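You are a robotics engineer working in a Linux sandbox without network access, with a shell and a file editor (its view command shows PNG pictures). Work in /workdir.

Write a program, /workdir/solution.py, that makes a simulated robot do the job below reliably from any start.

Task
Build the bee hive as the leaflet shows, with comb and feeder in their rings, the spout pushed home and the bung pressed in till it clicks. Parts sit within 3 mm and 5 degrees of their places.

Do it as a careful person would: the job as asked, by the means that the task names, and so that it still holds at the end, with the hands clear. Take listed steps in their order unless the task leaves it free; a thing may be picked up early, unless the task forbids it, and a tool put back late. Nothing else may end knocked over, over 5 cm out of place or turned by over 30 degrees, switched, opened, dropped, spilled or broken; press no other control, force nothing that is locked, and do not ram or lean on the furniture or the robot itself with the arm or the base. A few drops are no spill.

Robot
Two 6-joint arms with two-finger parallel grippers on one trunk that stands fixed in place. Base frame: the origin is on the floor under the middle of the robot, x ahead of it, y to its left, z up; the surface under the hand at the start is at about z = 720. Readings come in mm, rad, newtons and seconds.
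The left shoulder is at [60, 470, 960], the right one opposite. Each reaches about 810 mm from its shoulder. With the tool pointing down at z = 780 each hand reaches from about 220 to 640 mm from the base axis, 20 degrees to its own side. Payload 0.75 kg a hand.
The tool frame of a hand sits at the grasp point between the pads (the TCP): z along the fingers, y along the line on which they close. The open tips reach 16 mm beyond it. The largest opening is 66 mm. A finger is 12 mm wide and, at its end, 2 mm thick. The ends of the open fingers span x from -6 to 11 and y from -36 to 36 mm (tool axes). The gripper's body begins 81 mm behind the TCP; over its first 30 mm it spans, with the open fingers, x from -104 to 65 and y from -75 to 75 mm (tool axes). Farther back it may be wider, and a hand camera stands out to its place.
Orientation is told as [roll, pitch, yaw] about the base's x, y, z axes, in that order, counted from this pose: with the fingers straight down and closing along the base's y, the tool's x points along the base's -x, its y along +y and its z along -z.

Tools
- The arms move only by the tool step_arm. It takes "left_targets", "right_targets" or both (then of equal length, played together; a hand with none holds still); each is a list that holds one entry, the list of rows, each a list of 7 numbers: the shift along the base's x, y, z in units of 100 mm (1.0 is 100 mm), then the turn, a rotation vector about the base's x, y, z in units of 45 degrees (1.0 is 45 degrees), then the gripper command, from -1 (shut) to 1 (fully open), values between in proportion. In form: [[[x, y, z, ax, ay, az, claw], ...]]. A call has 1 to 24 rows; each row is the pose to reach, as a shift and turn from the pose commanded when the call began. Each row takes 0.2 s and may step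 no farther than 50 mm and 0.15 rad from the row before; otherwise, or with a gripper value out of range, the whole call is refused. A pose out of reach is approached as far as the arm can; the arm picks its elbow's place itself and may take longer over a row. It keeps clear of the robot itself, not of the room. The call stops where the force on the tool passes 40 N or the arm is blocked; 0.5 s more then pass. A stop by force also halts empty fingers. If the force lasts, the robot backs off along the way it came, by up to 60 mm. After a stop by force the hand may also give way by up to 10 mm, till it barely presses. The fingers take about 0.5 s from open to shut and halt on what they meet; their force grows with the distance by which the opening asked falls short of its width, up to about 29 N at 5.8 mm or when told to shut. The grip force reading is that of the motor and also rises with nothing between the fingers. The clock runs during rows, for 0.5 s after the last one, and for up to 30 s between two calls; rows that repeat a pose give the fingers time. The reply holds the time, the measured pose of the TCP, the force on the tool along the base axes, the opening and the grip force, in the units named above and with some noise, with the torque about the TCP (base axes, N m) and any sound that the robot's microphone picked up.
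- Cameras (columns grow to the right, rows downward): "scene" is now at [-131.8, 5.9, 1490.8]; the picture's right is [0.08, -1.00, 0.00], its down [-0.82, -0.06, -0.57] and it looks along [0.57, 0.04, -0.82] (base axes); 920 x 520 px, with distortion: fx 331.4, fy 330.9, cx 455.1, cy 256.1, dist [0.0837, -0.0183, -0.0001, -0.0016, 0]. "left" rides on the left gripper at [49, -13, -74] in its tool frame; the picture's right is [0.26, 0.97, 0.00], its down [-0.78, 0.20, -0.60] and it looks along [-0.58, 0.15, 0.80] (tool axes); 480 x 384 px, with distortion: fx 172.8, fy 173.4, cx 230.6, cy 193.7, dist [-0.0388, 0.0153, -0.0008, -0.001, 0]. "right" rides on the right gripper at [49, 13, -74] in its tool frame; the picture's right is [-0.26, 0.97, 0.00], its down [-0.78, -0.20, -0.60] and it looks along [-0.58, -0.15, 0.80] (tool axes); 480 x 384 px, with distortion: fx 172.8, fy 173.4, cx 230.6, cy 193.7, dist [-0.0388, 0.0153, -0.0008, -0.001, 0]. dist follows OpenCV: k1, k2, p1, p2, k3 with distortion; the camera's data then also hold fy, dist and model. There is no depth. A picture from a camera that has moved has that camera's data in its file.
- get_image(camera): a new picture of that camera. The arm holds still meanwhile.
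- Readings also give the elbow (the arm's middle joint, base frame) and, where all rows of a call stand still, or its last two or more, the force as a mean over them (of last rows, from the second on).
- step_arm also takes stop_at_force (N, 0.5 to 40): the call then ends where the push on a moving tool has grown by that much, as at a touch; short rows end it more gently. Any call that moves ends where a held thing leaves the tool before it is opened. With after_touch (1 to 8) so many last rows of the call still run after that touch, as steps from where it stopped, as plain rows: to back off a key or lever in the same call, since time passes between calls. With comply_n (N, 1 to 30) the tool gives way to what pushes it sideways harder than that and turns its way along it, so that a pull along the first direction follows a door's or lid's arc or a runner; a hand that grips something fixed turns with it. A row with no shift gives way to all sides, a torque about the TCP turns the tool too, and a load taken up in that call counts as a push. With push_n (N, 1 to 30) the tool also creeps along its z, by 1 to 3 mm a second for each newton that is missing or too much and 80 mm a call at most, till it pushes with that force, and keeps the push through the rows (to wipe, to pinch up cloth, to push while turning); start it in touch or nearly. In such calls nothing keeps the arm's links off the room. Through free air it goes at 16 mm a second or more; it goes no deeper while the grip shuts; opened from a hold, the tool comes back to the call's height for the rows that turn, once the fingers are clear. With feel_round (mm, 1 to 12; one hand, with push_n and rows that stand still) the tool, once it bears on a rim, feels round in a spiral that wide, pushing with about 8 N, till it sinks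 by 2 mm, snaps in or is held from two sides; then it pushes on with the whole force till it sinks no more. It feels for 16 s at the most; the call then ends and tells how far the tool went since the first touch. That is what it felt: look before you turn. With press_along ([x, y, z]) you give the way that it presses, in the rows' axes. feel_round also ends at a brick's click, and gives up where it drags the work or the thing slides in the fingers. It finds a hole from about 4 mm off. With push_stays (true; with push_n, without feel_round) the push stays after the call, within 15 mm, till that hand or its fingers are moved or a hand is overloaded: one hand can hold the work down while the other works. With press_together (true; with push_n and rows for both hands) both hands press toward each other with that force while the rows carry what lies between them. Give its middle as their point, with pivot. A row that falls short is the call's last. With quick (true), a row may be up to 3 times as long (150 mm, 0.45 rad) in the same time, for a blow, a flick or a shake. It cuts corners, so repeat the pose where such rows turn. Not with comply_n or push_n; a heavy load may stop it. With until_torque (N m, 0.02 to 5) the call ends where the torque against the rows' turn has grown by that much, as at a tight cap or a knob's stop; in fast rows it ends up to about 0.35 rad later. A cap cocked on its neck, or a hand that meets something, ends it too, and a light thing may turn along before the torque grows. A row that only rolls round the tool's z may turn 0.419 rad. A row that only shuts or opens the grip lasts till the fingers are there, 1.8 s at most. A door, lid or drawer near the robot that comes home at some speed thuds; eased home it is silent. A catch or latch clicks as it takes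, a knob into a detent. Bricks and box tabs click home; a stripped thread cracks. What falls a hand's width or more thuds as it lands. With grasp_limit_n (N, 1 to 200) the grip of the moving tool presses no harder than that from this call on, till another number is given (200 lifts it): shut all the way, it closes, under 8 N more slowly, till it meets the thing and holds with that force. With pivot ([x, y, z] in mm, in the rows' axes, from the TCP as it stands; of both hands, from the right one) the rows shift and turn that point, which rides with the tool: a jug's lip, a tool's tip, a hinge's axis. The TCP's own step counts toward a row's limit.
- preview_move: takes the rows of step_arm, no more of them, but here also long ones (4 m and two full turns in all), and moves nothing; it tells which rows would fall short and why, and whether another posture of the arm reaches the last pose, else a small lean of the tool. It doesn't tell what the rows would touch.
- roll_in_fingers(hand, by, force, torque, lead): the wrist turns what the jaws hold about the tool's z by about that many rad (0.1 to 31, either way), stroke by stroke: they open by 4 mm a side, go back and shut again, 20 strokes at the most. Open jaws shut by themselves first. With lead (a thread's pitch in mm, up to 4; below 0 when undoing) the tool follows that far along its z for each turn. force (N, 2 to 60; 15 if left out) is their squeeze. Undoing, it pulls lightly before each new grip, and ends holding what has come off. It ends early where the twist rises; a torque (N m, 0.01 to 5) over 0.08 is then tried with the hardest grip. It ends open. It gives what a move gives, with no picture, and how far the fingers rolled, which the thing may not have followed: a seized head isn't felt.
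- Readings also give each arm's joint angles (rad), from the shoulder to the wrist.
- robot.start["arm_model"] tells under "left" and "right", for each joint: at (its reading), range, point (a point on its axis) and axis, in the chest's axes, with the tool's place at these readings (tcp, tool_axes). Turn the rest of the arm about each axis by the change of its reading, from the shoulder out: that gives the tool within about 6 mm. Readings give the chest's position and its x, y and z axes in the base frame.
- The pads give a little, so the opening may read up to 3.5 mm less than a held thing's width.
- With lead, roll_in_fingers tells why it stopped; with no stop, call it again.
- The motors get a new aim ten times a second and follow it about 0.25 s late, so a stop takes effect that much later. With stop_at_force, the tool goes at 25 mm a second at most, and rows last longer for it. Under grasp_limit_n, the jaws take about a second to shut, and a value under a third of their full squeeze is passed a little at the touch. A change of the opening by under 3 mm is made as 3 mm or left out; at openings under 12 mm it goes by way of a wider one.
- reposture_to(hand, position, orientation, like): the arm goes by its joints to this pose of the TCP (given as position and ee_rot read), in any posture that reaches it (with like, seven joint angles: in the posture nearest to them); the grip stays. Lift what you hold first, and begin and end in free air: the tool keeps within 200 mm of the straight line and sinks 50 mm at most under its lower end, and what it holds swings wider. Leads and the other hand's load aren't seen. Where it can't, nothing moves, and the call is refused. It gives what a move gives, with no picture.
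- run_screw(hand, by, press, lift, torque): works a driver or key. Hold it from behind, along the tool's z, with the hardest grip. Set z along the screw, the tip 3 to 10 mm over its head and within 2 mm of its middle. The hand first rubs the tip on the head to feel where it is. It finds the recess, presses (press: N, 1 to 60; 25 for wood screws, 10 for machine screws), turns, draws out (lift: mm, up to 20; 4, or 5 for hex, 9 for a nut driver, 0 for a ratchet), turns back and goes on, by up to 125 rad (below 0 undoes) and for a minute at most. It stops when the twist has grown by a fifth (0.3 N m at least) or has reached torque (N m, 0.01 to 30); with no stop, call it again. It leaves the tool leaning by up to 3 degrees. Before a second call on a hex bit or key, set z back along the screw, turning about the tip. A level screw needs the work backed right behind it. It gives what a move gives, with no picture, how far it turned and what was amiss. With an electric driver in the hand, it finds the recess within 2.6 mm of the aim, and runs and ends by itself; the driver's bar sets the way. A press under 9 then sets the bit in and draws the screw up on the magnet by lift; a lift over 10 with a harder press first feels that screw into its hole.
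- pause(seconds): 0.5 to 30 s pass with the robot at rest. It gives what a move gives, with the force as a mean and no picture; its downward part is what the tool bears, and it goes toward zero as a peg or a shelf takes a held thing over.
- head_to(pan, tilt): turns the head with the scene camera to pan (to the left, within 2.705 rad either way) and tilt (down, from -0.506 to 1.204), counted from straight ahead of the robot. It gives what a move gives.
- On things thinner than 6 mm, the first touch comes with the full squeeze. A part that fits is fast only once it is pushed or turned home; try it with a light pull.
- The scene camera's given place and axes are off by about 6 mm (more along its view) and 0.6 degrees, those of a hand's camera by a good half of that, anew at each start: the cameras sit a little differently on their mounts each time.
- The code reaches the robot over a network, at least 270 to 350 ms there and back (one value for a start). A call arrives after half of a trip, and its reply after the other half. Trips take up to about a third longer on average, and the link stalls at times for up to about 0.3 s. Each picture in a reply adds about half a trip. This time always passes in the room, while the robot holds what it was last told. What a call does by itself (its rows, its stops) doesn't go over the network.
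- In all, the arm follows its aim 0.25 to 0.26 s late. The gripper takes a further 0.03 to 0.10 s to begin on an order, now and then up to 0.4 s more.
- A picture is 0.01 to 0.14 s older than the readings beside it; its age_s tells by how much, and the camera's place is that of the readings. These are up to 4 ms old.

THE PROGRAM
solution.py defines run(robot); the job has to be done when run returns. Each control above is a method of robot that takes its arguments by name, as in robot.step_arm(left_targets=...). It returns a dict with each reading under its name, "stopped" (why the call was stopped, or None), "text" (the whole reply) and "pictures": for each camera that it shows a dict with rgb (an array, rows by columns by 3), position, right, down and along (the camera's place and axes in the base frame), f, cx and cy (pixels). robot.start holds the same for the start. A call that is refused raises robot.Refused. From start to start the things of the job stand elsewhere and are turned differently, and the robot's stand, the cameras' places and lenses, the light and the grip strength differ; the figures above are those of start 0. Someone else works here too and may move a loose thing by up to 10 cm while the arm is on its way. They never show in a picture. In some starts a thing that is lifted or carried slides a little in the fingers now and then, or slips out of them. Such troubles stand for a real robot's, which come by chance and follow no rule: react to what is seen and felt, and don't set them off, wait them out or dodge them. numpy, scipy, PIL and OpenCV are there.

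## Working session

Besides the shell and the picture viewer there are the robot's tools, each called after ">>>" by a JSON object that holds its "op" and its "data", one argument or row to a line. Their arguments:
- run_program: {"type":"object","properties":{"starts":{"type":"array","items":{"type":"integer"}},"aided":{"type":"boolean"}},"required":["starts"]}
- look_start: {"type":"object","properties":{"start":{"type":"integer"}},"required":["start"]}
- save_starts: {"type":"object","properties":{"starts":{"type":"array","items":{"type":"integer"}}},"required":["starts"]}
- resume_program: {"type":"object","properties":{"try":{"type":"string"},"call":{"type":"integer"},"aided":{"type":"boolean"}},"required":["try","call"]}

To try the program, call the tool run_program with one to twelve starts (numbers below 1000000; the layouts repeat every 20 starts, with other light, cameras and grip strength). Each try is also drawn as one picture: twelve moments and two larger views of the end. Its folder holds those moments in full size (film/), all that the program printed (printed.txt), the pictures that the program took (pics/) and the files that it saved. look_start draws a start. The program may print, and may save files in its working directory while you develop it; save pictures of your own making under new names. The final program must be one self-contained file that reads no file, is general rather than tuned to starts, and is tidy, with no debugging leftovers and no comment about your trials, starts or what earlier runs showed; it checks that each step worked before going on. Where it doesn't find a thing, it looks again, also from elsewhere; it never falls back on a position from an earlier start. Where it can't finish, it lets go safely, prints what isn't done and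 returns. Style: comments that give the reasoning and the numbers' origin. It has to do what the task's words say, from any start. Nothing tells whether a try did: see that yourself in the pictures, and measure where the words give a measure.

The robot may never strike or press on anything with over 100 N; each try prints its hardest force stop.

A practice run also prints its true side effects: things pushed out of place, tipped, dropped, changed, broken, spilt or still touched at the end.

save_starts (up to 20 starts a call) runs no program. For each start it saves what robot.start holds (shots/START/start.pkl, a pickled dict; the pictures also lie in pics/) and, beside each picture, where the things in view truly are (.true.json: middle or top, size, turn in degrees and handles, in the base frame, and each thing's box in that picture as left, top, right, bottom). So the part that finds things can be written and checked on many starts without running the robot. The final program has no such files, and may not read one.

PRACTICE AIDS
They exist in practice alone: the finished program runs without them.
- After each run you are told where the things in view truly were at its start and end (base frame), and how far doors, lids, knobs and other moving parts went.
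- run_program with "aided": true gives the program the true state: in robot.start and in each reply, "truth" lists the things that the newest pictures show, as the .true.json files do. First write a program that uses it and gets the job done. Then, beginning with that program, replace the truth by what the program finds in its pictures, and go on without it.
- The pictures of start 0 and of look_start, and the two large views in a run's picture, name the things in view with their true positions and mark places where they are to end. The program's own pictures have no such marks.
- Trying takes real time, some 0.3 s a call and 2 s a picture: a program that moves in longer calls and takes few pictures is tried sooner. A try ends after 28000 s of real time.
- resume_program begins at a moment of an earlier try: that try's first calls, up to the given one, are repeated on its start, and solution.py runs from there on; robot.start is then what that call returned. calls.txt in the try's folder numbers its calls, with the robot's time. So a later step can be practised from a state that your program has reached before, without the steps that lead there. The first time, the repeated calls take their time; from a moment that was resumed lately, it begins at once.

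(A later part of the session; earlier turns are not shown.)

```bash
cd /workdir/dev; cat ../src/e_world.py; cat k54.py rq.py
```

```text
# ---------------------------------------------------------------- the estimate

# The joints read wrong by an offset that stays, chiefly in the wrist (the 2 to 6
# degrees of the robot's data), and by a wobble that changes with posture and load.
OFFSET = np.array([1.2, 0.5, 0.5, 3.0, 2.5, 3.0]) * DEG
WOBBLE = np.array([0.03, 0.04, 0.04, 0.07, 0.07, 0.07]) * DEG
FOUND = 0.2         # the least search score that is worth a closer look
GOOD_FIT = 0.38     # share of edges met plus a quarter of the score; wood grain stays below it


class World:
    """A Kalman filter over a tree of frames: tools, cameras and parts.

    Each frame but the tools has a parent (None is the base), a pose in it, and
    six states for a twist of that pose. A held part hangs on its tool, a built
    one on the floor, so a picture of any of them tells about all that it rides on.
    """

    def __init__(self):
        blocks = [f'{side} {kind}' for side in SIDES for kind in ('offset', 'wobble', 'camera')]
        blocks += ['scene camera', *SHAPES]
        self.slot = {name: slice(6 * i, 6 * i + 6) for i, name in enumerate(blocks)}
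        self.P = np.zeros((6 * len(blocks),) * 2)
        self.parent, self.local, self.errors = {}, {}, {}
        self.q, self.opening = {}, {}
        for side in SIDES:
            for kind, sigma in (('offset', OFFSET), ('wobble', WOBBLE)):
                self.errors[f'{side} {kind}'] = np.zeros(6)
                self.loosen(f'{side} {kind}', np.diag(sigma ** 2))

    def parts(self):
        return [name for name in SHAPES if name in self.local]

    def error(self, side):
        return self.errors[f'{side} offset'] + self.errors[f'{side} wobble']

    def joints(self, side):
        return self.q[side] + self.error(side)

    def read(self, side, q):
        """Takes new joint readings. The wobble is renewed over some 0.3 rad of travel."""
        keep = np.exp(-np.abs(q - self.q.get(side, q)).max() / 0.3)
        self.q[side], name = q, f'{side} wobble'
        self.errors[name] *= keep
        self.P[self.slot[name]] *= keep
        self.P[:, self.slot[name]] *= keep
        self.loosen(name, (1 - keep ** 2) * np.diag(WOBBLE ** 2))

    def locate(self, name):
        """A frame's pose, and its twist about the base's origin by each state."""
        if name is None or name in SIDES:
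            T, J = np.eye(4), np.zeros((6, len(self.P)))
            if name:
                T = forward(name, self.joints(name))
                for kind in ('offset', 'wobble'):
                    J[:, self.slot[f'{name} {kind}']] = jacobian(name, self.joints(name))
            return T, J
        T, J = self.locate(self.parent[name])
        T = T @ self.local[name]
        J[:, self.slot[name]] += adjoint(T)
        return T, J

    def pose(self, name):
        return self.locate(name)[0]

    def relative(self, a, b):
        """The pose of b in a, and the twist of b in its own frame by each state."""
        (A, JA), (B, JB) = self.locate(a), self.locate(b)
        return inv(A) @ B, adjoint(inv(B)) @ (JB - JA)

    def doubt(self, a, b):
        J = self.relative(a, b)[1]
        return J @ self.P @ J.T

    def loosen(self, name, covariance):
        self.P[self.slot[name], self.slot[name]] += covariance

    def put(self, name, parent, T, covariance):
        """Forgets what was known of a frame and starts it anew."""
        self.parent[name], self.local[name] = parent, T
        self.P[self.slot[name]] = self.P[:, self.slot[name]] = 0
        self.loosen(name, covariance)

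    def forget(self, name):
        self.local.pop(name, None)
        self.parent.pop(name, None)

    def attach(self, name, parent, covariance):
        """Hangs a part on another frame, where it is now."""
        A = np.eye(len(self.P))
        self.local[name], A[self.slot[name]] = self.relative(parent, name)
        self.parent[name], self.P = parent, A @ self.P @ A.T
        self.loosen(name, covariance)

    def reframe(self, name, T):
        """Moves a part's frame by T within the part, which looks the same that way."""
        A = np.eye(len(self.P))
        A[self.slot[name], self.slot[name]] = adjoint(inv(T))
        self.local[name], self.P = self.local[name] @ T, A @ self.P @ A.T

    def pinch(self, name, side, G):
        """Hangs a part on a hand that has shut on it, aiming at the grasp G.

        The flat pads centre the part and square it up. How it lies in their plane stays open.
        """
        self.attach(name, side, spread((0.5, 3, 0.5), (3, 1, 3), G @ PAD))
        fixed = [1, 3, 5]

        def measure():
            T, J = self.relative(name, side)
            return twist(inv(T) @ G)[fixed], J[fixed]

        self.update(measure, spread(0.5, (1.2, 0, 0.7))[fixed][:, fixed])

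    def slip(self, name, amount):
        """Allows that a part has slid by so many mm: between the pads, or on what it lies on."""
        if self.parent[name] in SIDES:
            slide = spread((1, 0.15, 1), (0.5, 1.2, 0.2), inv(self.local[name]) @ PAD)
        else:
            slide = spread((1, 1, 0), (0, 0, 0.5), inv(self.rest(name)))
        self.loosen(name, amount ** 2 * slide)

    def update(self, measure, R, gate=np.inf):
        """Takes in measure() = (residual, its Jacobian), unless it is too unlikely."""
        total = np.zeros(len(self.P))
        for _ in range(3):
            residual, H = measure()
            innovation = residual + H @ total
            weight = np.linalg.inv(H @ self.P @ H.T + R)
            if not total.any() and innovation @ weight @ innovation > gate:
                return False
            K = self.P @ H.T @ weight
            step = K @ innovation - total
            total += step
            for name in self.errors:
                self.errors[name] += step[self.slot[name]]
            for name in self.local:
                self.local[name] = self.local[name] @ nudge(step[self.slot[name]])
        A = np.eye(len(self.P)) - K @ H
        self.P = A @ self.P @ A.T + K @ R @ K.T
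        return True

    def rest(self, name):
        """The way of resting that a part's pose is nearest to."""
        upright = self.pose(name)[2, 2]
        return min(SHAPES[name].rests, key=lambda rest: abs(rest[2, 2] - upright))

    def footprint(self, name):
        return self.pose(name) @ inv(self.rest(name))

    def area(self):
        """Corners of the table's top as far as the leaflet. The boards lie about its middle."""
        if not all(board in self.local for board in BOARDS):
            return np.array([270.0, -680]), np.array([720.0, 680])
        middle = np.mean([self.pose(board)[:2, 3] for board in BOARDS], 0)
        return middle - (205, 540), middle + (215, 540)

    def ground(self, name, T):
        """The height of the table or board under a part at T; None if that is not sure."""
        if name in BOARDS:
            return TABLE_Z
        points = apply(T, np.vstack([SHAPES[name].centre, SHAPES[name].skin]))
        for board in BOARDS:
            if board not in self.local:
                return None
            inside = (150, 155) - np.abs(apply(inv(self.pose(board)), points)[:, :2])
            # A hollow frame has no hold under its middle, so at a corner it tips sooner.
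            if inside[0].min() > 10 and (inside[0].sum() > 80 or name != 'blue frame'):
                return TABLE_Z + BOARD_H
            if inside.min(1).max() > -5:
                return None
        return TABLE_Z

    def framed(self, point):
        """Whether a point lies between the walls of a frame."""
        return any(norm(self.pose(name)[:2, 3] - point[:2]) < INNER for name in self.parts() if 'frame' in name)

    def aloft(self, name):
        """Whether a part is on something higher than a board, or has fallen into a frame."""
        foot = self.footprint(name)[:3, 3]
        return foot[2] > TABLE_Z + 2 * BOARD_H + 2 or (SHAPES[name].round and self.framed(foot))

    def stand(self, name):
        """Takes in that a loose part stands level on the table or on a board, if it can be so."""
        if SHAPES[name].round and lying(self.pose(name)):
            self.reframe(name, turn(Z, heading(self.pose(name)[2, :3])))
        if self.aloft(name):
            return
        height, sigma = self.ground(name, self.pose(name)), np.array([0.2, 0.15 * DEG, 0.15 * DEG])
        if height is None:
            height, sigma = TABLE_Z + BOARD_H / 2, np.array([3, 4 * DEG, 4 * DEG])
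        elif self.rest(name) is not SHAPES[name].rests[0]:      # a tapered part lies at a slant
            sigma = np.array([1, 6 * DEG, 6 * DEG])

        def measure():
            F, J = self.footprint(name), self.locate(name)[1]
            rise = np.r_[Z, np.cross(F[:3, 3], Z)] @ J
            return np.r_[height - F[2, 3], np.cross(F[:3, 2], Z)[:2]], np.vstack([rise, J[3:5]])

        self.update(measure, np.diag(sigma ** 2), gate=30)

    def groups(self, leave_out=()):
        """Groups for Solids of all parts and arms but the named ones."""
        groups = [(self.pose(name), SHAPES[name].solids)
                  for name in self.parts() if name not in leave_out]
        for side in SIDES:
            if side not in leave_out:
                groups += arm_solids(side, self.joints(side), self.opening[side])
        return groups

    def sight(self, picture, name):
        view = inv(self.pose(f'{picture.camera} camera'))
        # A board lies under the other parts, and a misplaced one would hide their feet.
        groups = self.groups((name, *BOARDS))
        blockers = Solids([(view @ T, rows) for T, rows in groups])
        return Sight(picture, SHAPES.get(name, FINGERTIPS), blockers)

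    def score(self, picture, name, reach=1):
        """How well a picture bears out a part's pose. A half-hidden round part fits any corner."""
        sight, T = self.sight(picture, name), self.relative(f'{picture.camera} camera', name)[0]
        return sight.match(T, reach)[0] * (sight.edges(T)[1] if sight.shape.round else 1)

    def track(self, picture, name, untwin=False):
        """Fits a part near its expected pose and takes that in; tells whether it could.

        Given a hand's name it fits the open fingertips, which places that hand's camera.
        """
        camera, sight = f'{picture.camera} camera', self.sight(picture, name)
        shape = sight.shape
        T, doubt = self.relative(camera, name)[0], self.doubt(camera, name)
        centre = apply(T, shape.centre)
        about = adjoint(shift(*-shape.centre))
        sigma = np.sqrt((about @ doubt @ about.T).diagonal())
        reach = 3 * sigma[:3].max() * picture.K[0, 0] / norm(centre)
        starts = [T] + (sight.hunt(T, doubt + spread(0.1, 0.1), int(min(reach, 45))) if reach > 3 else [])

        def merit(fit):
            x = twist(inv(T) @ fit[0])
            surprise = x @ np.linalg.solve(doubt + spread(0.5, 0.5), x)
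            return fit[3] * min(1, 3 * sight.edges(fit[0])[1]) - 0.002 * surprise

        T, information, pull, met = max((sight.fit(U, 4 * doubt + spread(0.5, 0.5)) for U in starts), key=merit)
        rows, share = sight.edges(T)
        if len(rows) < 15 or (share < 0.2 and reach > 12):
            return False
        # Few edges and a wide hunt both make a chance fit likelier.
        needed = GOOD_FIT + max(0, 4 / len(rows) - 0.06) + 0.04 * (reach > 12 and not shape.round)
        if met + 0.25 * sight.match(T, 0)[0] < needed:
            return False
        if untwin:
            T, information, pull = self.untwin(sight, name, T, information, pull)
        R = np.linalg.inv(information + np.linalg.inv(spread(200, 200)))
        pull = R @ pull

        def measure():
            expected, J = self.relative(camera, name)
            return twist(inv(expected) @ T) + pull, J

        # However many edges there are, blur and shading shift them all by a part of
        # a pixel. That much doubt stays across the view, and in proportion along it.
        bias = (0.15 if picture.camera in SIDES else 0.4) * norm(centre) / picture.K[0, 0]
        # The shape's own errors add to it, and in a partial view no errors cancel.
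        bias = np.hypot(bias, shape.blur) / min(1, 2 * share)
        depth = np.r_[T[:3, :3].T @ centre, 0 * Z] * bias / shape.radius
        R += np.outer(depth, depth) + spread(bias, (1 + shape.round) * bias / shape.radius / DEG,
                                             shift(*rows[:, :3].mean(0)))
        if name in SIDES:       # the fingertips' own outline is known no better than this
            R += spread(0.4, 0.3)
        return self.update(measure, R, gate=35)

    def follow(self, picture, names, slider, amounts):
        """Tracks parts that ride on the slider. While none fits, it allows for ever more of a slide."""
        P = self.P.copy()
        for amount in amounts:
            self.slip(slider, amount)
            if any([self.track(picture, name) for name in names]):
                return True
        self.P = P
        return False

    def untwin(self, sight, name, T, information, pull):
        """Turns a part round if its pegs or its entrance show better that way."""
        shape = SHAPES[name]
        twins = [shift(*shape.centre) @ turn(Z, angle) @ shift(*-shape.centre) for angle in shape.twins]
        support, twin = max(((sight.support(T @ twin), twin) for twin in twins),
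                            key=first, default=(-np.inf, None))
        if support < sight.support(T) + 2:
            return T, information, pull
        self.reframe(name, twin)
        return sight.fit(T @ twin, spread(3, 3), (2, 1.5))[:3]

    def scan(self, picture, name, rest, height, circles, under=()):
        """Looks for a part resting so at this height, within the circles (middle, radius).

        Gives pairs of a score and a pose, the best first. Only the parts under it may overlap it.
        """
        shape, sight = SHAPES[name], self.sight(picture, name)
        camera = self.pose(f'{picture.camera} camera')
        view, middle = inv(camera), apply(rest, shape.centre)
        taken = [(inv(self.pose(other)), SHAPES[other]) for other in self.parts()
                 if other not in (name, *under) and (other in BOARDS) == (name in BOARDS)]
        low, high = self.area()
        yaws = shape.yaws if abs(rest[2, 2]) > 0.99 else range(0, 360, 20 if shape.round else 10)

        def placed(spot, yaw):
            return shift(*spot[:2], height) @ turn(Z, yaw) @ shift(*-middle[:2], 0) @ rest

        def within(spot, margin=0):
            return all(norm(spot[:2] - point[:2]) < radius + margin for point, radius in circles)

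        def attempt(spot, yaw, reach):
            score, T = sight.match(view @ placed(spot, yaw), reach)
            ray = camera[:3, :3] @ apply(T, shape.centre)
            spot = camera[:3, 3] + ray * (height + middle[2] - camera[2, 3]) / ray[2]
            gaps = [norm(np.maximum(np.abs(apply(into, spot) - other.centre) - other.half, 0))
                    for into, other in taken]
            free = min(gaps, default=np.inf) > 0.5 * shape.radius
            return score * (free and within(spot) and (low < spot[:2]).all() and (spot[:2] < high).all()), spot, yaw

        # Within a tile of a ninth of the camera's height the perspective hardly
        # changes, so there the part's picture can simply be shifted about.
        tile = max(20, (camera[2, 3] - height) / 9)
        found = []
        for spot in grid(*map(np.arange, low, high + tile / 2, (tile, tile)), [height + middle[2]]):
            seen = apply(view, spot)
            if not within(spot, tile) or not picture.within(picture.pixels(seen)) or seen[2] < 0.5 * norm(seen):
                continue
            reach = int(min(0.65 * tile * picture.K[0, 0] / seen[2], 30))
            if sight.evidence(view @ placed(spot, yaws[0]), reach)[1].max() > 0.25:
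                found.append(max((attempt(spot, yaw, reach) for yaw in yaws), key=first))
        found.sort(key=first, reverse=True)
        steps = (-5, -2.5, 0, 2.5, 5) if len(yaws) > 1 else (0,)
        results = []
        for _, spot, yaw in found[:8]:
            _, spot, yaw = max((attempt(spot, yaw + step, 4) for step in steps), key=first)
            score, spot, yaw = max((attempt(spot, yaw + twin, 1) for twin in (0, *shape.twins)), key=first)
            results.append((score, placed(spot, yaw)))
        return sorted(results, key=first, reverse=True)

    def assembly(self):
        """The floor and all that is built on it."""
        return [part for part in self.parts() if part == 'floor' or self.parent[part] not in (None, *SIDES)]

    def search(self, picture, name, circles=(), toppled=False, dropped=False):
        """Like scan(), on the table. A toppled part may rest in any way, a dropped one also on other parts."""
        shape, table = SHAPES[name], TABLE_Z + (name not in BOARDS) * BOARD_H / 2
        if not (toppled or dropped):
            return self.scan(picture, name, shape.rests[0], table, circles)
        places, hive = [(table, circles)], self.assembly()
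        for other in set(self.parts()) - {name} if dropped else ():
            # The frames look alike from above. One that still shows well has no other lying on it.
            if shape.round or other in hive or self.score(picture, other, 6) < 1.5 * FOUND:
                point = self.pose(other)[:3, 3]
                places += [(point[2] + level, [*circles, (point, 80)], hive if other in hive else [other])
                           for level in SHAPES[other].levels]
        others, points = Solids(self.groups((name, *BOARDS))), np.vstack([shape.skin, shape.body.centre])
        found = []
        for rest, place in itertools.product(shape.rests, places):
            found += [(score, T) for score, T in self.scan(picture, name, rest, *place)
                      if score > FOUND and others.distance(apply(T, points)).min() > -6][:2]
        return sorted(found, key=first, reverse=True)

    def search_on_edge(self, picture, name, circles):
        """Like scan(), for a flat part that leans on another or stands on its side. A fit mends some 10 degrees."""
        found = []
        for tilt, angle in itertools.product((18, 34, 50, 70, 90), (0, 90)[:1 + (name == 'lid')]):
            rest = turn(X, tilt) @ shift(0, HALF, 0) @ turn(Z, angle)
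            found += self.scan(picture, name, rest, TABLE_Z + BOARD_H / 2, circles, self.assembly())[:2]
        return sorted(found, key=first, reverse=True)

from lib import *
R=Run(sys.argv[1]); a,b=int(sys.argv[2]),int(sys.argv[3]); last={}
for e in R.log:
    if e['kind']=='call' and a<=e['n']<=b and e['f']=='get_image':
        tr=e['rep'].get('truth'); 
        if not tr: continue
        things=tr['things'] if isinstance(tr,dict) and 'things' in tr else tr
        if isinstance(things,dict): things=[t for v in things.values() for t in (v['things'] if isinstance(v,dict) else v)]
        for t in things:
            if any(k in t['name'] for k in sys.argv[4:]):
                v=(np.round(t['centre']).tolist(),round(t['yaw']),np.round(t['size']).tolist())
                if last.get(t['name'])!=v: print(e['n'],t['name'],*v); last[t['name']]=v
"""rq.py run n:name ... : crops round the best logged fit in each picture, plain and with the outline"""
from lib import *
R=Run(sys.argv[1]); tiles=[]
for a in sys.argv[2:]:
    n,_,nm=a.partition(':'); p=R.pic(int(n)); best=None
    for e in R.tracks:
        if e['n']==int(n) and nm in e['name'] and e['T'] is not None:
            w=R.world(e); si=w.sight(p,e['name']); s=si.match(e['T'],0)[0]
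            if best is None or s>best[0]: best=(s,e,si)
    s,e,si=best; T=e['T']; pts=p.pixels(apply(T,SHAPES[e['name']].skin))
    c=(pts.min(0)+pts.max(0))/2; h=max((pts.max(0)-pts.min(0)).max()*.8,25); size=320
    k=size/2/h; M=np.array([[k,0,size/2-c[0]*k],[0,k,size/2-c[1]*k]])
    im=cv2.warpAffine(p.rgb[:,:,::-1].astype(np.uint8),M,(size,size),flags=cv2.INTER_CUBIC); plain=im.copy()
    for u in p.pixels(apply(T,si.edges(T)[0][:,:3])): cv2.circle(im,tuple(int(round(x*8)) for x in M@np.r_[u,1]),9,(0,255,0),-1,cv2.LINE_AA,3)
    cv2.putText(im,f'{n} {p.camera} {s:.2f} {e["ok"]}',(4,16),0,.5,(255,255,255),1); tiles+=[plain,im]
while len(tiles)%4: tiles.append(tiles[0]*0)
cv2.imwrite('/workdir/dev/v.png',np.vstack([np.hstack(tiles[i:i+4]) for i in range(0,len(tiles),4)]))
```

```bash
cd /workdir/dev; ./n.sh 055_start416 176 204 all; python3 k54.py 055_start416 170 260 green blue floor; ls ../runs/055_start416/pics | awk -F_ '$1>=180 && $1<=204' | grep png
```

```text
[176] grip left (0, 200) 17.40 33.50
[178]   track left green frame ok met 0.54 sc 0.40 sh 0.39 chi 0 r [-0.1 -0.4 -0.3] [ 0.2  0.2 -0.1]
[180]   track right blue frame ok met 0.52 sc 0.73 sh 0.94 chi 2 r [-1.1  1.3 -0.7] [-0.1  0.2  0.2]
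[180]   track right floor ok met 0.40 sc 0.03 sh 0.23 chi 4 r [1.5 1.  1.2] [ 0.5 -1.2  0.4]
[181] STOPPED stopped in row 12 (left hand): the held thing left the tool; the commanded pose is now the measured one
[181] SETBACK the left arm stopped in row 12 (left hand): the held thing left the tool; the commanded pose is now the measured one
[182]   to_go green frame [13.2  1.4 34.8]
[183] grip left (30.9,) 30.90 0.10
[187] === step 6 ('green frame',) t=436 cpu=48
[189]   track left blue frame ok met 0.66 sc 0.06 sh 0.46 chi 1 r [ 0.3 -0.  -0.4] [ 0.3 -0.5  0.2]
[189]   track left floor ok met 0.43 sc 0.04 sh 0.29 chi 3 r [-1.2  0.1 -2.1] [-0.1  2.  -0.5]
[189]   track left green frame FAIL met 0.31 sc 0.44 sh 0.94 chi -1
[189]   search left green frame [(0.21, [388.0, 103.0, 813.0], 1)]
[189]   track left green frame FAIL met 0.28 sc 0.38 sh 0.90 chi -1
[189]   track left green frame ok met 0.38 sc 0.53 sh 0.90 chi 33 r [ -2.8  30.7 -47.6] [-1.6  2.3 -0.5]
[191]   track left blue frame ok met 0.56 sc 0.59 sh 0.58 chi 4 r [ 1.6 -2.  -0.2] [-0.5 -0.5 -0.6]
[191]   track left floor FAIL met 0.15 sc 0.00 sh 0.14 chi -1
[191]   track left green frame ok met 0.54 sc 0.60 sh 0.90 chi 31 r [-0.3  1.  -2.9] [ 1.2 -2.8 -1.1]
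[191]   miss green frame [  0.   -0.5 -44.6] 0.91
[191] plan green frame left 0.35 G [54.  2. 35.] z [ 0.    0.17 -0.98] goal [411.  82. 763.]
[191] plan green frame left 0.09 G [54.  0. 35.] z [ 0.    0.34 -0.94] goal [412.  81. 808.]
[193]   track left blue frame ok met 0.47 sc 0.31 sh 0.57 chi 2 r [-0.3  0.4  0.6] [ 0.2 -0.2  0.4]
[193]   track left floor ok met 0.43 sc 0.04 sh 0.27 chi 5 r [-0.8 -0.2 -3.1] [-0.9  1.8 -0.2]
[193]   track left green frame ok met 0.39 sc 0.27 sh 0.73 chi 6 r [-0.7  0.8 -0.2] [ 1.1 -0.3  0.2]
[197]   settle left False [ 1.9 -1.5 -0.8]
[201]   settle left False [ 0.  -0.2  0.4]
[202] grip left (0, 200) 17.40 32.70
[204]   track left green frame ok met 0.38 sc 0.12 sh 0.39 chi 1 r [-0.   0.9 -0.4] [ 0.6 -0.5 -0.1]
171 hive floor [404.0, 92.0, 738.0] -139 [125.0, 155.0, 37.0]
171 blue brood frame [413.0, 81.0, 781.0] -139 [125.0, 125.0, 71.0]
171 green riser frame [498.0, 267.0, 756.0] 83 [125.0, 125.0, 56.0]
178 green riser frame [501.0, 267.0, 784.0] 84 [125.0, 125.0, 56.0]
180 green riser frame [502.0, 266.0, 786.0] 84 [125.0, 125.0, 56.0]
187 blue brood frame [413.0, 80.0, 781.0] -139 [125.0, 125.0, 71.0]
187 green riser frame [502.0, 144.0, 787.0] 85 [125.0, 125.0, 56.0]
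204 hive floor [404.0, 91.0, 738.0] -139 [125.0, 155.0, 37.0]
204 blue brood frame [414.0, 77.0, 808.0] -139 [125.0, 125.0, 71.0]
206 blue brood frame [414.0, 76.0, 810.0] -139 [125.0, 125.0, 71.0]
208 blue brood frame [415.0, 80.0, 858.0] -139 [125.0, 125.0, 71.0]
208 green riser frame [503.0, 144.0, 788.0] 95 [125.0, 125.0, 56.0]
211 blue brood frame [409.0, 85.0, 841.0] -139 [125.0, 125.0, 71.0]
211 green riser frame [502.0, 143.0, 787.0] 85 [125.0, 125.0, 56.0]
214 blue brood frame [412.0, 84.0, 827.0] -139 [125.0, 125.0, 71.0]
214 green riser frame [502.0, 144.0, 788.0] 92 [125.0, 125.0, 56.0]
217 blue brood frame [407.0, 89.0, 791.0] -136 [125.0, 125.0, 71.0]
217 green riser frame [503.0, 144.0, 788.0] 85 [125.0, 125.0, 56.0]
236 blue brood frame [407.0, 89.0, 816.0] -136 [125.0, 125.0, 71.0]
238 blue brood frame [408.0, 87.0, 819.0] -136 [125.0, 125.0, 71.0]
240 blue brood frame [416.0, 80.0, 857.0] -138 [125.0, 125.0, 71.0]
243 blue brood frame [414.0, 80.0, 843.0] -138 [125.0, 125.0, 71.0]
246 blue brood frame [415.0, 79.0, 824.0] -138 [125.0, 125.0, 71.0]
249 hive floor [404.0, 92.0, 738.0] -138 [125.0, 155.0, 37.0]
249 blue brood frame [414.0, 80.0, 781.0] -138 [125.0, 125.0, 71.0]
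180_right.png
182_right.png
185_left.png
186_right.png
190_left.png
201_left.png
204_scene.png
```

```bash
cd /workdir/dev; ls ../runs/055_start416/pics | grep png | sed -n 55,80p; grep -n "get_image" ../runs/055_start416/calls.txt | sed -n 55,80p; cat lib.py
```

```text
185_left.png
186_right.png
190_left.png
201_left.png
204_scene.png
206_left.png
211_left.png
213_right.png
221_scene.png
223_left.png
225_left.png
227_left.png
239_left.png
241_right.png
244_left.png
245_right.png
247_right.png
250_right.png
253_left.png
254_right.png
258_right.png
259_right.png
261_scene.png
263_left.png
265_left.png
274_left.png
169:169 390.6 s get_image
171:171 396.9 s get_image
173:173 401.4 s get_image
178:178 409.7 s get_image
180:180 417.2 s get_image
187:187 436.7 s get_image
189:189 442.4 s get_image
191:191 453.5 s get_image
193:193 460.0 s get_image
204:204 477.8 s get_image
206:206 483.7 s get_image
208:208 486.5 s get_image
209:209 487.6 s get_image
211:211 490.8 s get_image
214:214 495.5 s get_image
217:217 500.5 s get_image
218:218 502.9 s get_image
221:221 513.1 s get_image
222:222 513.9 s get_image
224:224 520.1 s get_image
226:226 526.8 s get_image
228:228 538.5 s get_image
236:236 552.8 s get_image
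238:238 560.8 s get_image
240:240 564.2 s get_image
241:241 565.6 s get_image
import glob,pickle,json,os,sys,time
src=''.join(open(f).read() for f in sorted(glob.glob('/workdir/src/[a-z]_*.py')))
open('/workdir/dev/built.py','w').write(src)
from built import *
from show import grid as montage
np.set_printoptions(precision=2,suppress=True,linewidth=170)
NAMES={'hive lid':'lid','blue brood frame':'blue frame','green riser frame':'green frame','yellow honey frame':'first yellow frame','hive floor':'floor','brood board':'first board','honey board':'second board','wax comb':'comb','orange feeder':'feeder','entrance spout':'spout','cork bung':'bung'}
def true_poses(things):
    out={}
    for t in things:
        n=NAMES.get(t['name'])
        if n is None: continue
        if n in out: n='second yellow frame'
        T=pose(p=t['centre'])@turn(Z,t['yaw'])
        if n=='spout': T=T@turn(X,90)@turn(Z,90)@shift(0,0,-22)
        else: T=T@shift(0,15 if n=='floor' else 0,-t['size'][2]/2)
        out[n]=T
    return out
def shot(s):
    st=pickle.load(open(f'/workdir/shots/{s}/start.pkl','rb'))
    return st,true_poses(json.load(open(f'/workdir/shots/{s}/pics/000_scene.true.json'))['things'])
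def overlay(pic,items,s=2,im=None):
    im=cv2.resize(pic.rgb[:,:,::-1].astype(np.uint8),None,fx=s,fy=s,interpolation=cv2.INTER_CUBIC) if im is None else im
    for sight,T in items:
        for u in pic.pixels(apply(T,sight.edges(T)[0][:,:3])): cv2.circle(im,tuple(int(round(a*8)) for a in (u+.5)*s-.5),6,(0,255,0),-1,cv2.LINE_AA,3)
    return im
def read_pose(rep,side):
    r,p,y=rep[side+'_ee_rot']; return pose(rot(Z*y)@rot(Y*p)@rot(X*r),rep[side+'_position'])@DOWN
def world_of(st):
    w=World()
    for side in SIDES:
        T=read_pose(st,side); w.read(side,inverse(side,T)); w.opening[side]=st[side+'_opening']
        w.put(side+' camera',side,inv(T)@Picture(side,st['pictures'][side]).told,spread(3,.35))
    return w
class Run:
    def __init__(s,run):
        s.dir=sorted(glob.glob(f'/workdir/runs/{run}*'))[0]; s.log=pickle.load(open(s.dir+'/log.pkl','rb'))
        calls=[e for e in s.log if e['kind']=='call' and 'pic' in e]
        files=[f for f in sorted(glob.glob(s.dir+'/pics/*.png'),key=lambda f:int(os.path.basename(f).split('_')[0])) if not os.path.basename(f).startswith('000_')]
        files=files[len(files)-len(calls):]
        s.pics={e['n']:(e,f) for e,f in zip(calls,files)}
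        s.tracks=[e for e in s.log if e['kind']=='track']
    def pic(s,n):
        e,f=s.pics[n]; p=Picture(e['kw']['camera'],dict(e['pic'],rgb=cv2.imread(f)[:,:,::-1])); n0=min(k for k,(e2,_) in s.pics.items() if e2['kw']['camera']==p.camera); p.prepare(None if n==n0 else s.pic(n0).cast); return p
    def world(s,e):
        w=World(); w.__dict__=pickle.loads(e['world']); return w
def crop(im,uv,s,size=400):
    c=(uv.min(0)+uv.max(0))/2*s; h=max((uv.max(0)-uv.min(0)).max()*s*.6,70)
    M=np.array([[size/2/h,0,size/2-c[0]*size/2/h],[0,size/2/h,size/2-c[1]*size/2/h]])
    return cv2.warpAffine(im,M,(size,size),flags=cv2.INTER_AREA)
def job_at(run,step,k=0):
    R=Run(run); e=[e for e in R.log if e['kind']=='state' and e['step']==step][k]
    d=pickle.loads(e['state']); j=Job.__new__(Job); w=World(); w.__dict__=d.pop('world'); j.__dict__.update(d); j.world=w; j.shunned=[]; j.barred=[]; j.__dict__.setdefault('casts',{}); j.__dict__.setdefault('handled',set(j.source)); return j
```

```bash
cd /workdir/dev; cat > t1.py <<'E'
from lib import *
R=Run('055_start416')
ims=[]
for n in (187,189,191,193):
    p=R.pic(n); im=p.rgb[:,:,::-1].astype(np.uint8)
    if p.camera=='scene': im=cv2.resize(im[120:360,250:550],(480,384),interpolation=cv2.INTER_CUBIC)
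    im=np.ascontiguousarray(im)
    cv2.putText(im,f'{n} {p.camera}',(4,16),0,.5,(255,255,255),1); ims.append(im)
cv2.imwrite('v.png',np.vstack([np.hstack(ims[:2]),np.hstack(ims[2:])]))
E
python3 t1.py; cat ../src/c_vision.py
```

```text
# ---------------------------------------------------------------- pictures

DIRECTIONS = 12     # edge directions are told apart in steps of 15 degrees
HIDDEN = 0.15       # the evidence granted to an edge that is out of sight, about that of wood grain
BORDER = 60         # px of empty margin round the evidence maps


def geometric_mean(maps, reach):
    return np.prod(maps, 0) ** (1 / len(maps)) if maps else np.zeros((2 * reach + 1,) * 2)


class Picture:
    """A camera's picture and the evidence of edges and colours in it."""

    def __init__(self, camera, data):
        self.camera = camera
        self.rgb = np.asarray(data['rgb'], np.float32)
        self.size = np.array(self.rgb.shape[1::-1])
        self.K = np.array([[data['f'], 0, data['cx']], [0, data['fy'], data['cy']], [0, 0, 1]])
        self.dist = np.array(data['dist'], float)
        u, _, v = np.linalg.svd(np.array([data['right'], data['down'], data['along']]).T)
        self.told = pose(u @ v, data['position'])
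        self.maps = self.cast = None

    def pixels(self, points):
        """Projects points of the camera's frame; those behind it land far outside."""
        xy = points[..., :2] / np.maximum(points[..., 2:], 1e-3)
        x, y = xy[..., 0], xy[..., 1]
        r2 = np.minimum(x * x + y * y, 3)
        k1, k2, p1, p2 = self.dist[:4]
        gain = 1 + k1 * r2 + k2 * r2 * r2
        bent = np.stack([x * gain + 2 * p1 * x * y + p2 * (r2 + 2 * x * x),
                         y * gain + 2 * p2 * x * y + p1 * (r2 + 2 * y * y)], -1)
        return bent * self.K.diagonal()[:2] + self.K[:2, 2]

    def ray(self, uv):
        xy = cv2.undistortPoints(np.reshape(uv, (1, 1, 2)).astype(float), self.K, self.dist)
        return unit(np.r_[xy.ravel(), 1])

    def within(self, uv):
        return ((uv > 3) & (uv < self.size - 4)).all(-1)

    def sample(self, uv):
        uv = uv.astype(np.float32)
        return cv2.remap(self.rgb, uv[..., 0], uv[..., 1], cv2.INTER_CUBIC,
                         borderMode=cv2.BORDER_REPLICATE)

    def balance(self, guess):
        """Finds the cast, by which the table's tint is off. Gives hue, saturation and brightness without it.

        The cast is the commonest offset near the guess. A view of the whole table
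        needs no guess: beside the grey boards the table makes up its redder half.
        """
        log = np.log(cv2.GaussianBlur(self.rgb, (0, 0), 0.6) + 10)
        tints = np.dstack([log[..., 1] - log[..., 0], log[..., 2] - log[..., 0], log.mean(2)])
        table = grid(range(300, 720, 10), range(-600, 600, 10), [TABLE_Z])
        uv = self.pixels(apply(inv(self.told), table))
        u, v = uv[self.within(uv)].astype(int).T
        offsets = tints[v, u] - TABLE_TINT
        if guess is None:
            guess = np.median(offsets[offsets[:, 1] <= np.median(offsets[:, 1])], 0)
        self.cast = guess
        for _ in range(8):
            weight = np.exp(-0.5 * (((offsets - self.cast) / (0.07, 0.15, 0.3)) ** 2).sum(1))
            self.cast = guess + weight @ (offsets - guess) / (weight.sum() + 5)
        a, b, brightness = np.moveaxis(tints - np.float32(self.cast), 2, 0)
        return np.degrees(np.arctan2(b, a)), np.hypot(a, b), brightness

    def prepare(self, cast):
        """One map of 0 to 1 for each edge direction, then one for each colour."""
        log = cv2.GaussianBlur(np.log(self.rgb + 12), (0, 0), 0.9)
        gx, gy = cv2.Sobel(log, -1, 1, 0) / 8, cv2.Sobel(log, -1, 0, 1) / 8
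        xx, xy, yy = (gx * gx).sum(2), (gx * gy).sum(2), (gy * gy).sum(2)
        maps = []
        for a in np.arange(DIRECTIONS) * np.pi / DIRECTIONS:
            c, s = float(np.cos(a)), float(np.sin(a))
            across = np.maximum(xx * c * c + 2 * xy * c * s + yy * s * s, 0)
            edge = np.maximum(np.sqrt(across) - 1.5 * np.sqrt(np.abs(xx + yy - across)), 0)
            maps.append(cv2.GaussianBlur(edge / (edge + 0.05), (0, 0), 0.9))
        shades = self.balance(cast)
        # Where the red is burnt out, hue and saturation tell little.
        trust = np.where(self.rgb[..., 0] > 245, 0.25, 1).astype(np.float32)
        for mean, scatter in COLOURS.values():
            hue, saturation, brightness = ((wrap(shade - m) / s) ** 2 for shade, m, s in zip(shades, mean, scatter))
            off = trust ** 2 * (hue + saturation) + brightness
            maps.append(1 / (1 + (off / 6) ** 2))
        self.maps = np.pad(np.array(maps), ((0, 0), (BORDER, BORDER), (BORDER, BORDER)))

    def edge_offsets(self, uv, normal, reach):
        """How far along each normal the likeliest edge lies, and its weight."""
        steps = np.arange(-reach - 1, reach + 1.01, 0.5)
        across = uv[:, None] + steps[:, None] * normal[:, None]
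        along = (normal[:, ::-1] * (1, -1))[:, None]
        profile = sum(self.sample(across + k * along) for k in (-1, 0, 1)) / 3
        slope, steps = norm(profile[:, 2:] - profile[:, :-2]), steps[2:-2]
        before, middle, after = slope[:, :-2], slope[:, 1:-1], slope[:, 2:]
        peaks = (middle >= before) & (middle > after) & (middle > 3)    # 3: the grain
        merit = peaks * np.sqrt(middle) * np.exp(-(steps / reach) ** 2)
        best = np.arange(len(uv)), merit.argmax(1)
        a, b, c = before[best], middle[best], after[best]
        offset = steps[best[1]] + 0.25 * (a - c) / np.minimum(a - 2 * b + c, -1e-6)
        return np.where(peaks[best], offset, 0), peaks[best] * b / (b + 8)


class Sight:
    """One shape in one picture. Poses are the part's, in the camera's frame."""

    def __init__(self, picture, shape, blockers):
        self.picture, self.shape, self.blockers = picture, shape, blockers

    def shows(self, T, points):
        seen = apply(T, points)
        return self.picture.within(self.picture.pixels(seen)) & ~self.blockers.hide(seen, 0 * Z)

    def edges(self, T):
        """The edges in view, and their share of those that the part turns to us."""
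        rows = self.shape.outline(inv(T)[:3, 3])
        shown = self.shows(T, rows[:, :3])
        return rows[shown], shown.mean() if len(rows) else 0

    def project(self, T, rows):
        uv = self.picture.pixels(apply(T, rows[:, :3]))
        along = unit(self.picture.pixels(apply(T, rows[:, :3] + 0.2 * rows[:, 3:])) - uv)
        return uv, along[:, ::-1] * (-1, 1)

    def evidence(self, T, reach):
        """Mean edge and colour evidence for all shifts of up to reach px."""
        shape, picture = self.shape, self.picture
        windows = sliding_window_view(picture.maps, (2 * reach + 1,) * 2, (1, 2))

        def mean(channel, uv, weight):
            u, v = (np.round(uv).astype(int) + BORDER - reach).T
            return np.tensordot(np.float32(weight / weight.sum()), windows[channel, v, u], 1)

        rows, share = self.edges(T)
        uv, normal = self.project(T, rows)
        direction = np.round(np.arctan2(normal[:, 1], normal[:, 0]) / np.pi * DIRECTIONS)
        direction = direction.astype(int) % DIRECTIONS
        # A round part's outline has to be there all round, or any corner would pass for it.
        u, v = (uv - picture.pixels(apply(T, shape.centre))).T
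        sectors = [np.arctan2(v, u) // (np.pi / 4) == k for k in range(-4, 4)] if shape.round else [direction >= 0]
        edge = geometric_mean([mean(direction[these], uv[these], np.ones(these.sum())) if these.sum() > 1
                               else np.full(windows.shape[-2:], HIDDEN) for these in sectors], reach)
        # A few edges would match anything, so over half hidden counts against a pose.
        edge *= min(1, 2 * share)
        eye, points = inv(T)[:3, 3], shape.spots[:, :3]
        facing = (unit(eye - points) * shape.spots[:, 3:]).sum(1) - 0.15
        shown = (facing > 0) & self.shows(T, points) & ~shape.body.hide(points, eye)
        # Likewise each colour that should show has to be there.
        groups = [(index, shown & (shape.spot_colours == index)) for index in np.unique(shape.spot_colours)]
        return edge, geometric_mean([mean(DIRECTIONS + index, picture.pixels(apply(T, points[these])), facing[these])
                                     for index, these in groups if facing[these].sum() > 1], reach)

    def match(self, T, reach):
        """The best shift of the pose across the picture, as (score, pose)."""
        edge, colour = self.evidence(T, reach)
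        score = edge * (0.1 + colour)
        v, u = np.unravel_index(score.argmax(), score.shape)
        centre = apply(T, self.shape.centre)
        there = self.picture.ray(self.picture.pixels(centre) + (u - reach, v - reach))
        return score[v, u], pose(aligning(centre, there)) @ T

    def support(self, T):
        """Edges that are found speak for a pose, edges that are missing against it."""
        return (self.evidence(T, 1)[0].max() - 0.25) * len(self.edges(T)[0])

    def hunt(self, T, doubt, reach):
        """The likeliest few poses within the doubt: random tries, ever closer round the best."""
        root, rng = np.linalg.cholesky(doubt), np.random.default_rng(0)
        centre, best = self.shape.centre, [T]
        for scale, reach in ((1, reach), (0.8, min(reach, 10)), (0.5, 5), (0.3, 3))[:2 + 2 * (reach > 8)]:
            tries = list(best)
            for seed in itertools.islice(itertools.cycle(best), 28):
                U = seed @ nudge(scale * root @ rng.standard_normal(6))
                tries.append(pose(aligning(apply(U, centre), apply(seed, centre))) @ U)
            best = [U for _, U in sorted((self.match(U, reach) for U in tries), key=first)[-4:]]
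        return best

    def fit(self, T, doubt, reaches=(4, 3, 2, 1.5, 1.5)):
        """Fits the edges, starting at T; doubt is the covariance that ties the fit to T.

        Gives the pose, the information that the edges alone hold about a twist
        of it (matrix and vector), and the share of the edges that were met.
        """
        start, tie = T, np.linalg.inv(doubt)
        for reach in reaches:
            rows, _ = self.edges(T)
            if len(rows) < 12:
                return T, np.zeros((6, 6)), np.zeros(6), 0
            points = rows[:, :3]
            uv, normal = self.project(T, rows)
            offset, strength = self.picture.edge_offsets(uv, normal, reach)
            slope = np.stack([((self.picture.pixels(apply(T, points + 0.1 * e)) - uv) * normal).sum(1)
                              for e in np.eye(3)], 1) / 0.1
            J = np.c_[slope, np.cross(points, slope)]
            J[:, 5] *= not self.shape.round
            back, x = twist(inv(T) @ start), np.zeros(6)
            for _ in range(4):
                # Neighbouring points err alike: all count as 30 points of 0.3 px.
                met = strength / (1 + ((offset - J @ x) / (0.35 * reach)) ** 2) ** 2
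                weighted = J.T * met * min(1, 30 / len(rows)) / 0.3 ** 2
                x = np.linalg.solve(weighted @ J + tie, weighted @ offset + tie @ back)
            T = T @ nudge(x)
        return T, weighted @ J, weighted @ (offset - J @ x), met.mean()
```

View /workdir/dev/v.png

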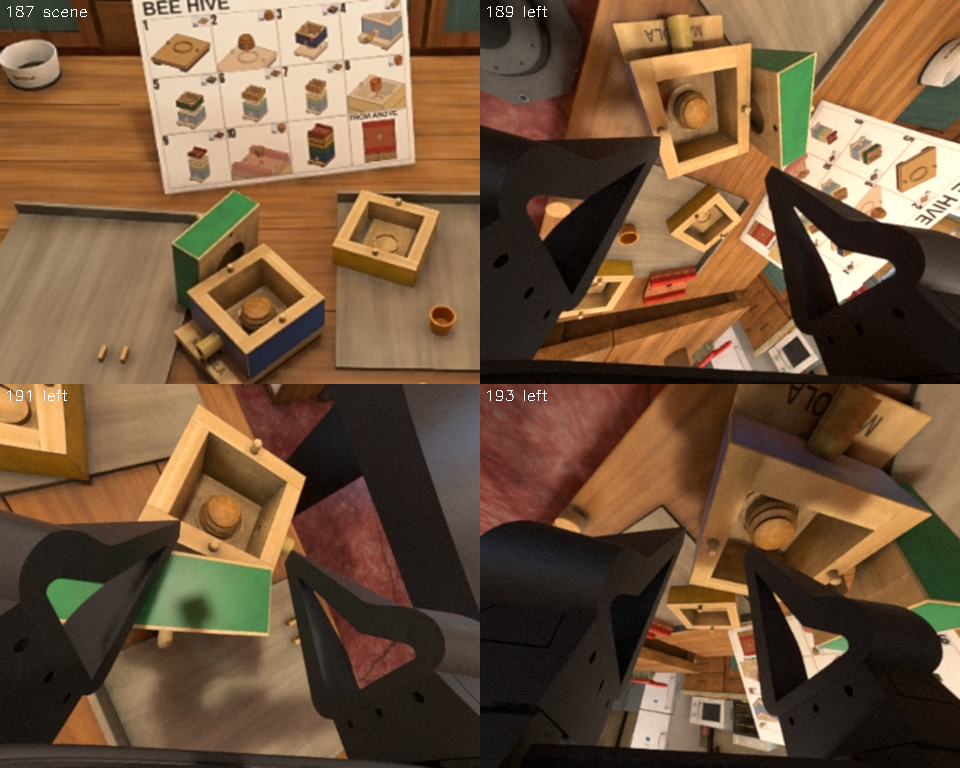

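```bash
cd /workdir/dev; cat ed.py; cat mk.py; cat wrap.py; cat ../src/a_geom.py | sed -n 95,171p
```

```text
def sub(f,a,b,n=1):
    p='/workdir/'+(f if '/' in f else 'src/'+f); s=open(p).read(); assert s.count(a)>=1 and (n==0 or s.count(a)==n),(f,s.count(a),a[:60]); open(p,'w').write(s.replace(a,b))
def span(f,a,b,new):
    p='/workdir/'+(f if '/' in f else 'src/'+f); s=open(p).read(); i=s.index(a); j=s.index(b,i) if b else len(s); open(p,'w').write(s[:i]+new+s[j:])
"""mk.py [last step] [run first-step] [exp.py]: builds solution.py with the dev wrapper"""
import sys,glob,pickle,base64,zlib
src=''.join(open(f).read() for f in sorted(glob.glob('/workdir/src/[a-z]_*.py')))
exp=open('/workdir/dev/'+sys.argv.pop()).read() if sys.argv[-1].endswith('.py') and len(sys.argv)>1 else ''
last=int(sys.argv[1]) if len(sys.argv)>1 else 99; first=0; state=''; call=0
if len(sys.argv)>2:
    first=int(sys.argv[3]); d=glob.glob(f'/workdir/runs/{sys.argv[2]}*')[0]
    e=[e for e in pickle.load(open(d+'/log.pkl','rb')) if e['kind']=='state' and e['step']==first][int(__import__('os').environ.get('K',0))]
    state=base64.b64encode(zlib.compress(e['state'])).decode(); call=e['n']; print('resume',d.split('/')[-1],'call',call)
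open('/workdir/solution.py','w').write(src+exp+f'\nLAST={last}; FIRST={first}; CALL0={call}; STATE={state!r}\n'+open('/workdir/dev/wrap.py').read())


# ======== development wrapper
import sys, pickle, time, traceback, base64, zlib
np.set_printoptions(precision=2, suppress=True, linewidth=200)
LOG = []; NOTE = []; CALLS = [CALL0]
def note(*a):
    NOTE.append('[%d] ' % CALLS[0] + ' '.join(('%.2f' % x) if isinstance(x, float) else str(x) for x in a))
class Tap:
    def __init__(s, r): s.r = r; s.start = r.start; s.Refused = r.Refused
    def __getattr__(s, k):
        f = getattr(s.r, k)
        def g(**kw):
            rep = f(**kw); CALLS[0] += 1
            LOG.append(dict(kind='call', n=CALLS[0], f=k, kw=kw, rep={a: b for a, b in rep.items() if a != 'pictures'}))
            if k == 'get_image': LOG[-1]['pic'] = {a: b for a, b in rep['pictures'][kw['camera']].items() if a != 'rgb'}
            for l in rep['text'].split('\n'):
                if any(w in l.lower() for w in ('sound', 'click', 'thud', 'heard', 'microph')): note('SOUND', l[:200])
            if rep.get('stopped'): note('STOPPED', rep['stopped'])
            return rep
        return g
def _spy(cls, name, after):
    f = getattr(cls, name)
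    def g(self, *a, **k):
        r = f(self, *a, **k); after(self, r, *a, **k); return r
    setattr(cls, name, g)
_last = {}
_spy(Sight, 'fit', lambda s, r, *a: r[3] >= _last.get('met', 0) and _last.update(met=r[3], T=r[0], share=s.edges(r[0])[1], score=s.match(r[0], 0)[0]))
_upd = World.update
def upd(self, measure, R, gate=np.inf):
    r, H = measure(); _last['chi'] = float(r @ np.linalg.solve(H @ self.P @ H.T + R, r)); _last['r'] = r
    return _upd(self, measure, R, gate)
World.update = upd
_trk = World.track
def trk(self, pic, name, *a):
    _last.clear(); LOG.append(dict(kind='track', n=CALLS[0], name=name, cam=pic.camera, world=pickle.dumps(self.__dict__)))
    ok = _trk(self, pic, name, *a); r = _last.get('r', np.zeros(6)); LOG[-1].update(ok=ok, T=_last.get('T'))
    note('  track', pic.camera, name, 'ok' if ok else 'FAIL', 'met %.2f sc %.2f sh %.2f chi %.0f' % (_last['met'], _last['score'], _last['share'], _last.get('chi', -1)), 'r', np.round(r[:3], 1), np.round(r[3:] / DEG, 1))
    return ok
World.track = trk
_spy(World, 'search', lambda s, r, pic, name, *a, **k: note('  search', pic.camera, name, [(round(float(x), 2), F[:3, 3].round().tolist(), round(F[2, 2])) for x, F in r[:2]]))
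_spy(Rig, 'settle', lambda s, r, side, T, *a, **k: note('  settle', side, r, (s.world.pose(side)[:3, 3] - T[:3, 3]).round(1)))
_spy(Rig, 'grip', lambda s, r, side, *a, **k: note('grip', side, a, s.world.opening[side], s.reply[side + '_gripper_force']))
_spy(Rig, 'press', lambda s, r, side, T, f, *a, **k: note('  press', side, f, (s.world.pose(side) - T)[:3, 3].round(1), s.reply.get(side + '_mean force')))
_spy(Job, 'plan', lambda s, r, name, *a, **k: r and 'here' not in k and note('plan', name, r.side, float(r.cost), 'G', r.grasp[:3, 3].round(), 'z', r.grasp[:3, 2], 'goal', r.goal[:3, 3].round()))
_spy(Job, 'plan_drag', lambda s, r, *a: note('drag', r[0], 'z', r[1][:3, 2], 'to', r[2][-1][:3, 3].round(), heading(r[2][0][:3, 0]), heading(r[2][-1][:3, 0])))
_spy(Job, 'to_go', lambda s, r, name: (NOTE[-1].endswith(str(r.round(1))) or note('  to_go', name, r.round(1))))
_miss = miss
def miss(name, T, goal):
    r = _miss(name, T, goal); note('  miss', name, r[0].round(1), float(r[1])); return r
_drv = Rig.drive
def drv(self, side, path, *a, **k):
    e = dict(kind='drive', n=CALLS[0], side=side, q0=self.world.q[side].copy(), aim0=self.aim[side].copy(), trim=self.trim[side].copy(), path=path - self.world.error(side), held=self.held(side), free=(a[0] if a else k.get('free', True)))
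    try: return _drv(self, side, path, *a, **k)
    finally: e.update(q1=self.world.q[side].copy(), aim1=self.aim[side].copy()); LOG.append(e)
Rig.drive = drv
_cmd = Rig.command
def cmd(self, side, commands, *a, **k):
    e = dict(kind='cmd', n=CALLS[0], side=side, q0=self.world.q[side].copy(), aim=self.aim[side].copy(), trim=self.trim[side].copy(), commands=np.array(commands), held=self.held(side))
    try: return _cmd(self, side, commands, *a, **k)
    finally: e['q1'] = self.world.q[side].copy(); LOG.append(e)
Rig.command = cmd
_sb = Setback.__init__
def sb(self, *a): note('SETBACK', *a); Exception.__init__(self, *a)
Setback.__init__ = sb
def _guard(f):
    def g(*a, **k):
        try: return f(*a, **k)
        except Setback: raise
        except Exception: note('CRASH', traceback.format_exc()[-1200:]); raise
    return g
for _n in ('free_hands', 'overview', 'survey', 'clear_site', 'lay_floor', 'place'): setattr(Job, _n, functools.wraps(getattr(Job, _n))(_guard(getattr(Job, _n))))
_steps = Job.steps
def steps(self):
    out = []
    for i, (nm, f) in enumerate(_steps(self)):
        def g(f=f, i=i):
            if i > LAST: raise KeyboardInterrupt
            LOG.append(dict(kind='state', n=CALLS[0], step=i, state=pickle.dumps({k: (v.__dict__ if k == 'world' else v) for k, v in self.__dict__.items() if k not in ('robot', 'reply')})))
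            note('=== step', i, getattr(f, '__name__', None) or f.args, 't=%.0f cpu=%.0f' % (self.reply['t'], time.process_time())); return f()
        if i >= FIRST: out.append((nm, g))
    return out
Job.steps = steps
if STATE:
    def init(self, robot):
        d = pickle.loads(zlib.decompress(base64.b64decode(STATE))); w = World(); w.__dict__ = d.pop('world'); self.__dict__.update(d); self.world = w; self.robot = robot; self.reply = robot.start; self.__dict__.setdefault('handled', set(self.source) & set(self.fallen))
    Job.__init__ = init; Job.begin = lambda s: None
    _ov = Job.overview
    Job.overview = lambda s: _ov(s) if CALLS[0] > CALL0 else None
_run = run
def run(robot):
    t0 = time.time()
    try: _run(Tap(robot))
    except KeyboardInterrupt: pass
    except Exception: note(traceback.format_exc()[-1500:] if not isinstance(sys.exc_info()[1], Setback) else 'END ' + str(sys.exc_info()[1]))
    open('notes.txt', 'w').write('\n'.join(NOTE) + '\n'); pickle.dump(LOG, open('log.pkl', 'wb'))
    print('real %.0f s, cpu %.0f s, calls %d' % (time.time() - t0, time.process_time(), CALLS[0]), '|', NOTE[-1][-300:])
def between(A, B, share):
    return A @ nudge(twist(inv(A) @ B) * share)


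def aligning(a, b):
    """The least rotation that turns the direction a into b."""
    axis = np.cross(a, b)
    return rot(unit(axis) * np.arctan2(norm(axis), a @ b))


def heading(v):
    return np.arctan2(v[1], v[0]) / DEG


def wrap(degrees):
    return (degrees + 180) % 360 - 180


def lying(T):
    return abs(T[2, 2]) < 0.7


def spread(mm, degrees, frame=np.eye(4)):
    """Covariance of a twist from its standard deviations along and about a frame's axes."""
    root = adjoint(frame) * np.r_[np.ones(3) * mm, np.ones(3) * degrees * DEG]
    return root @ root.T


def box(x0, x1, y0, y1, z0, z1):
    return [(x0 + x1) / 2, (y0 + y1) / 2, (z0 + z1) / 2,
            abs(x1 - x0) / 2, abs(y1 - y0) / 2, abs(z1 - z0) / 2, 0]


def post(x, y, r, z0, z1):
    return [x, y, (z0 + z1) / 2, r, r, (z1 - z0) / 2, 1]


class Solids:
    """Boxes and cylinders, given as pairs of a pose and a list of box() or post()."""

    def __init__(self, groups):
        rows = np.array([row for _, group in groups for row in group], float)
        poses = np.array([T for T, group in groups for _ in group])
        self.axes, self.half, self.round = poses[:, :3, :3], rows[:, 3:6], rows[:, 6:] > 0
        self.centre = poses[:, :3, 3] + np.einsum('mij,mj->mi', self.axes, rows[:, :3])
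        self.size = norm(self.half)

    def distance(self, points, far=70.0):
        """Distance of each point from the nearest solid, below 0 inside, far at most."""
        middle = points.mean(0)
        near = norm(self.centre - middle) < self.size + norm(points - middle).max() + far
        local = np.abs((points - self.centre[near, None]) @ self.axes[near])
        radial = np.hypot(local[..., 0], local[..., 1])
        local[..., 0] = np.where(self.round[near], radial, local[..., 0])
        local[..., 1] *= ~self.round[near]
        out = local - self.half[near, None]
        return (norm(np.maximum(out, 0)) + np.minimum(out.max(2), 0)).min(0, initial=far)

    def hide(self, points, eye):
        """Which of the points are hidden from the eye."""
        middle = points.sum(0) / max(len(points), 1)
        way = eye - middle
        foot = middle + np.clip((self.centre - middle) @ way / (way @ way), 0, 1)[:, None] * way
        near = norm(self.centre - foot) < self.size + norm(points - middle).max(initial=0)
        start = (points - self.centre[near, None]) @ self.axes[near]
        ray = (eye - points) @ self.axes[near] + 1e-9
        half = self.half[near, None] - 0.4      # so that a solid doesn't hide its own edges
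        t1, t2 = (-half - start) / ray, (half - start) / ray
        (x, y, _), (u, v, _) = start.T, ray.T
        a, b = u * u + v * v, x * u + y * v
        root = np.sqrt(np.maximum(b * b - a * (x * x + y * y - half.T[0] ** 2), 0))
        root[:, ~self.round[near, 0]] = np.inf
        enter = functools.reduce(np.maximum, np.minimum(t1, t2).T, (-b - root) / a)
        leave = functools.reduce(np.minimum, np.maximum(t1, t2).T, (-b + root) / a)
        return ((leave > enter) & (leave > 0) & (leave < 1)).any(1)
```

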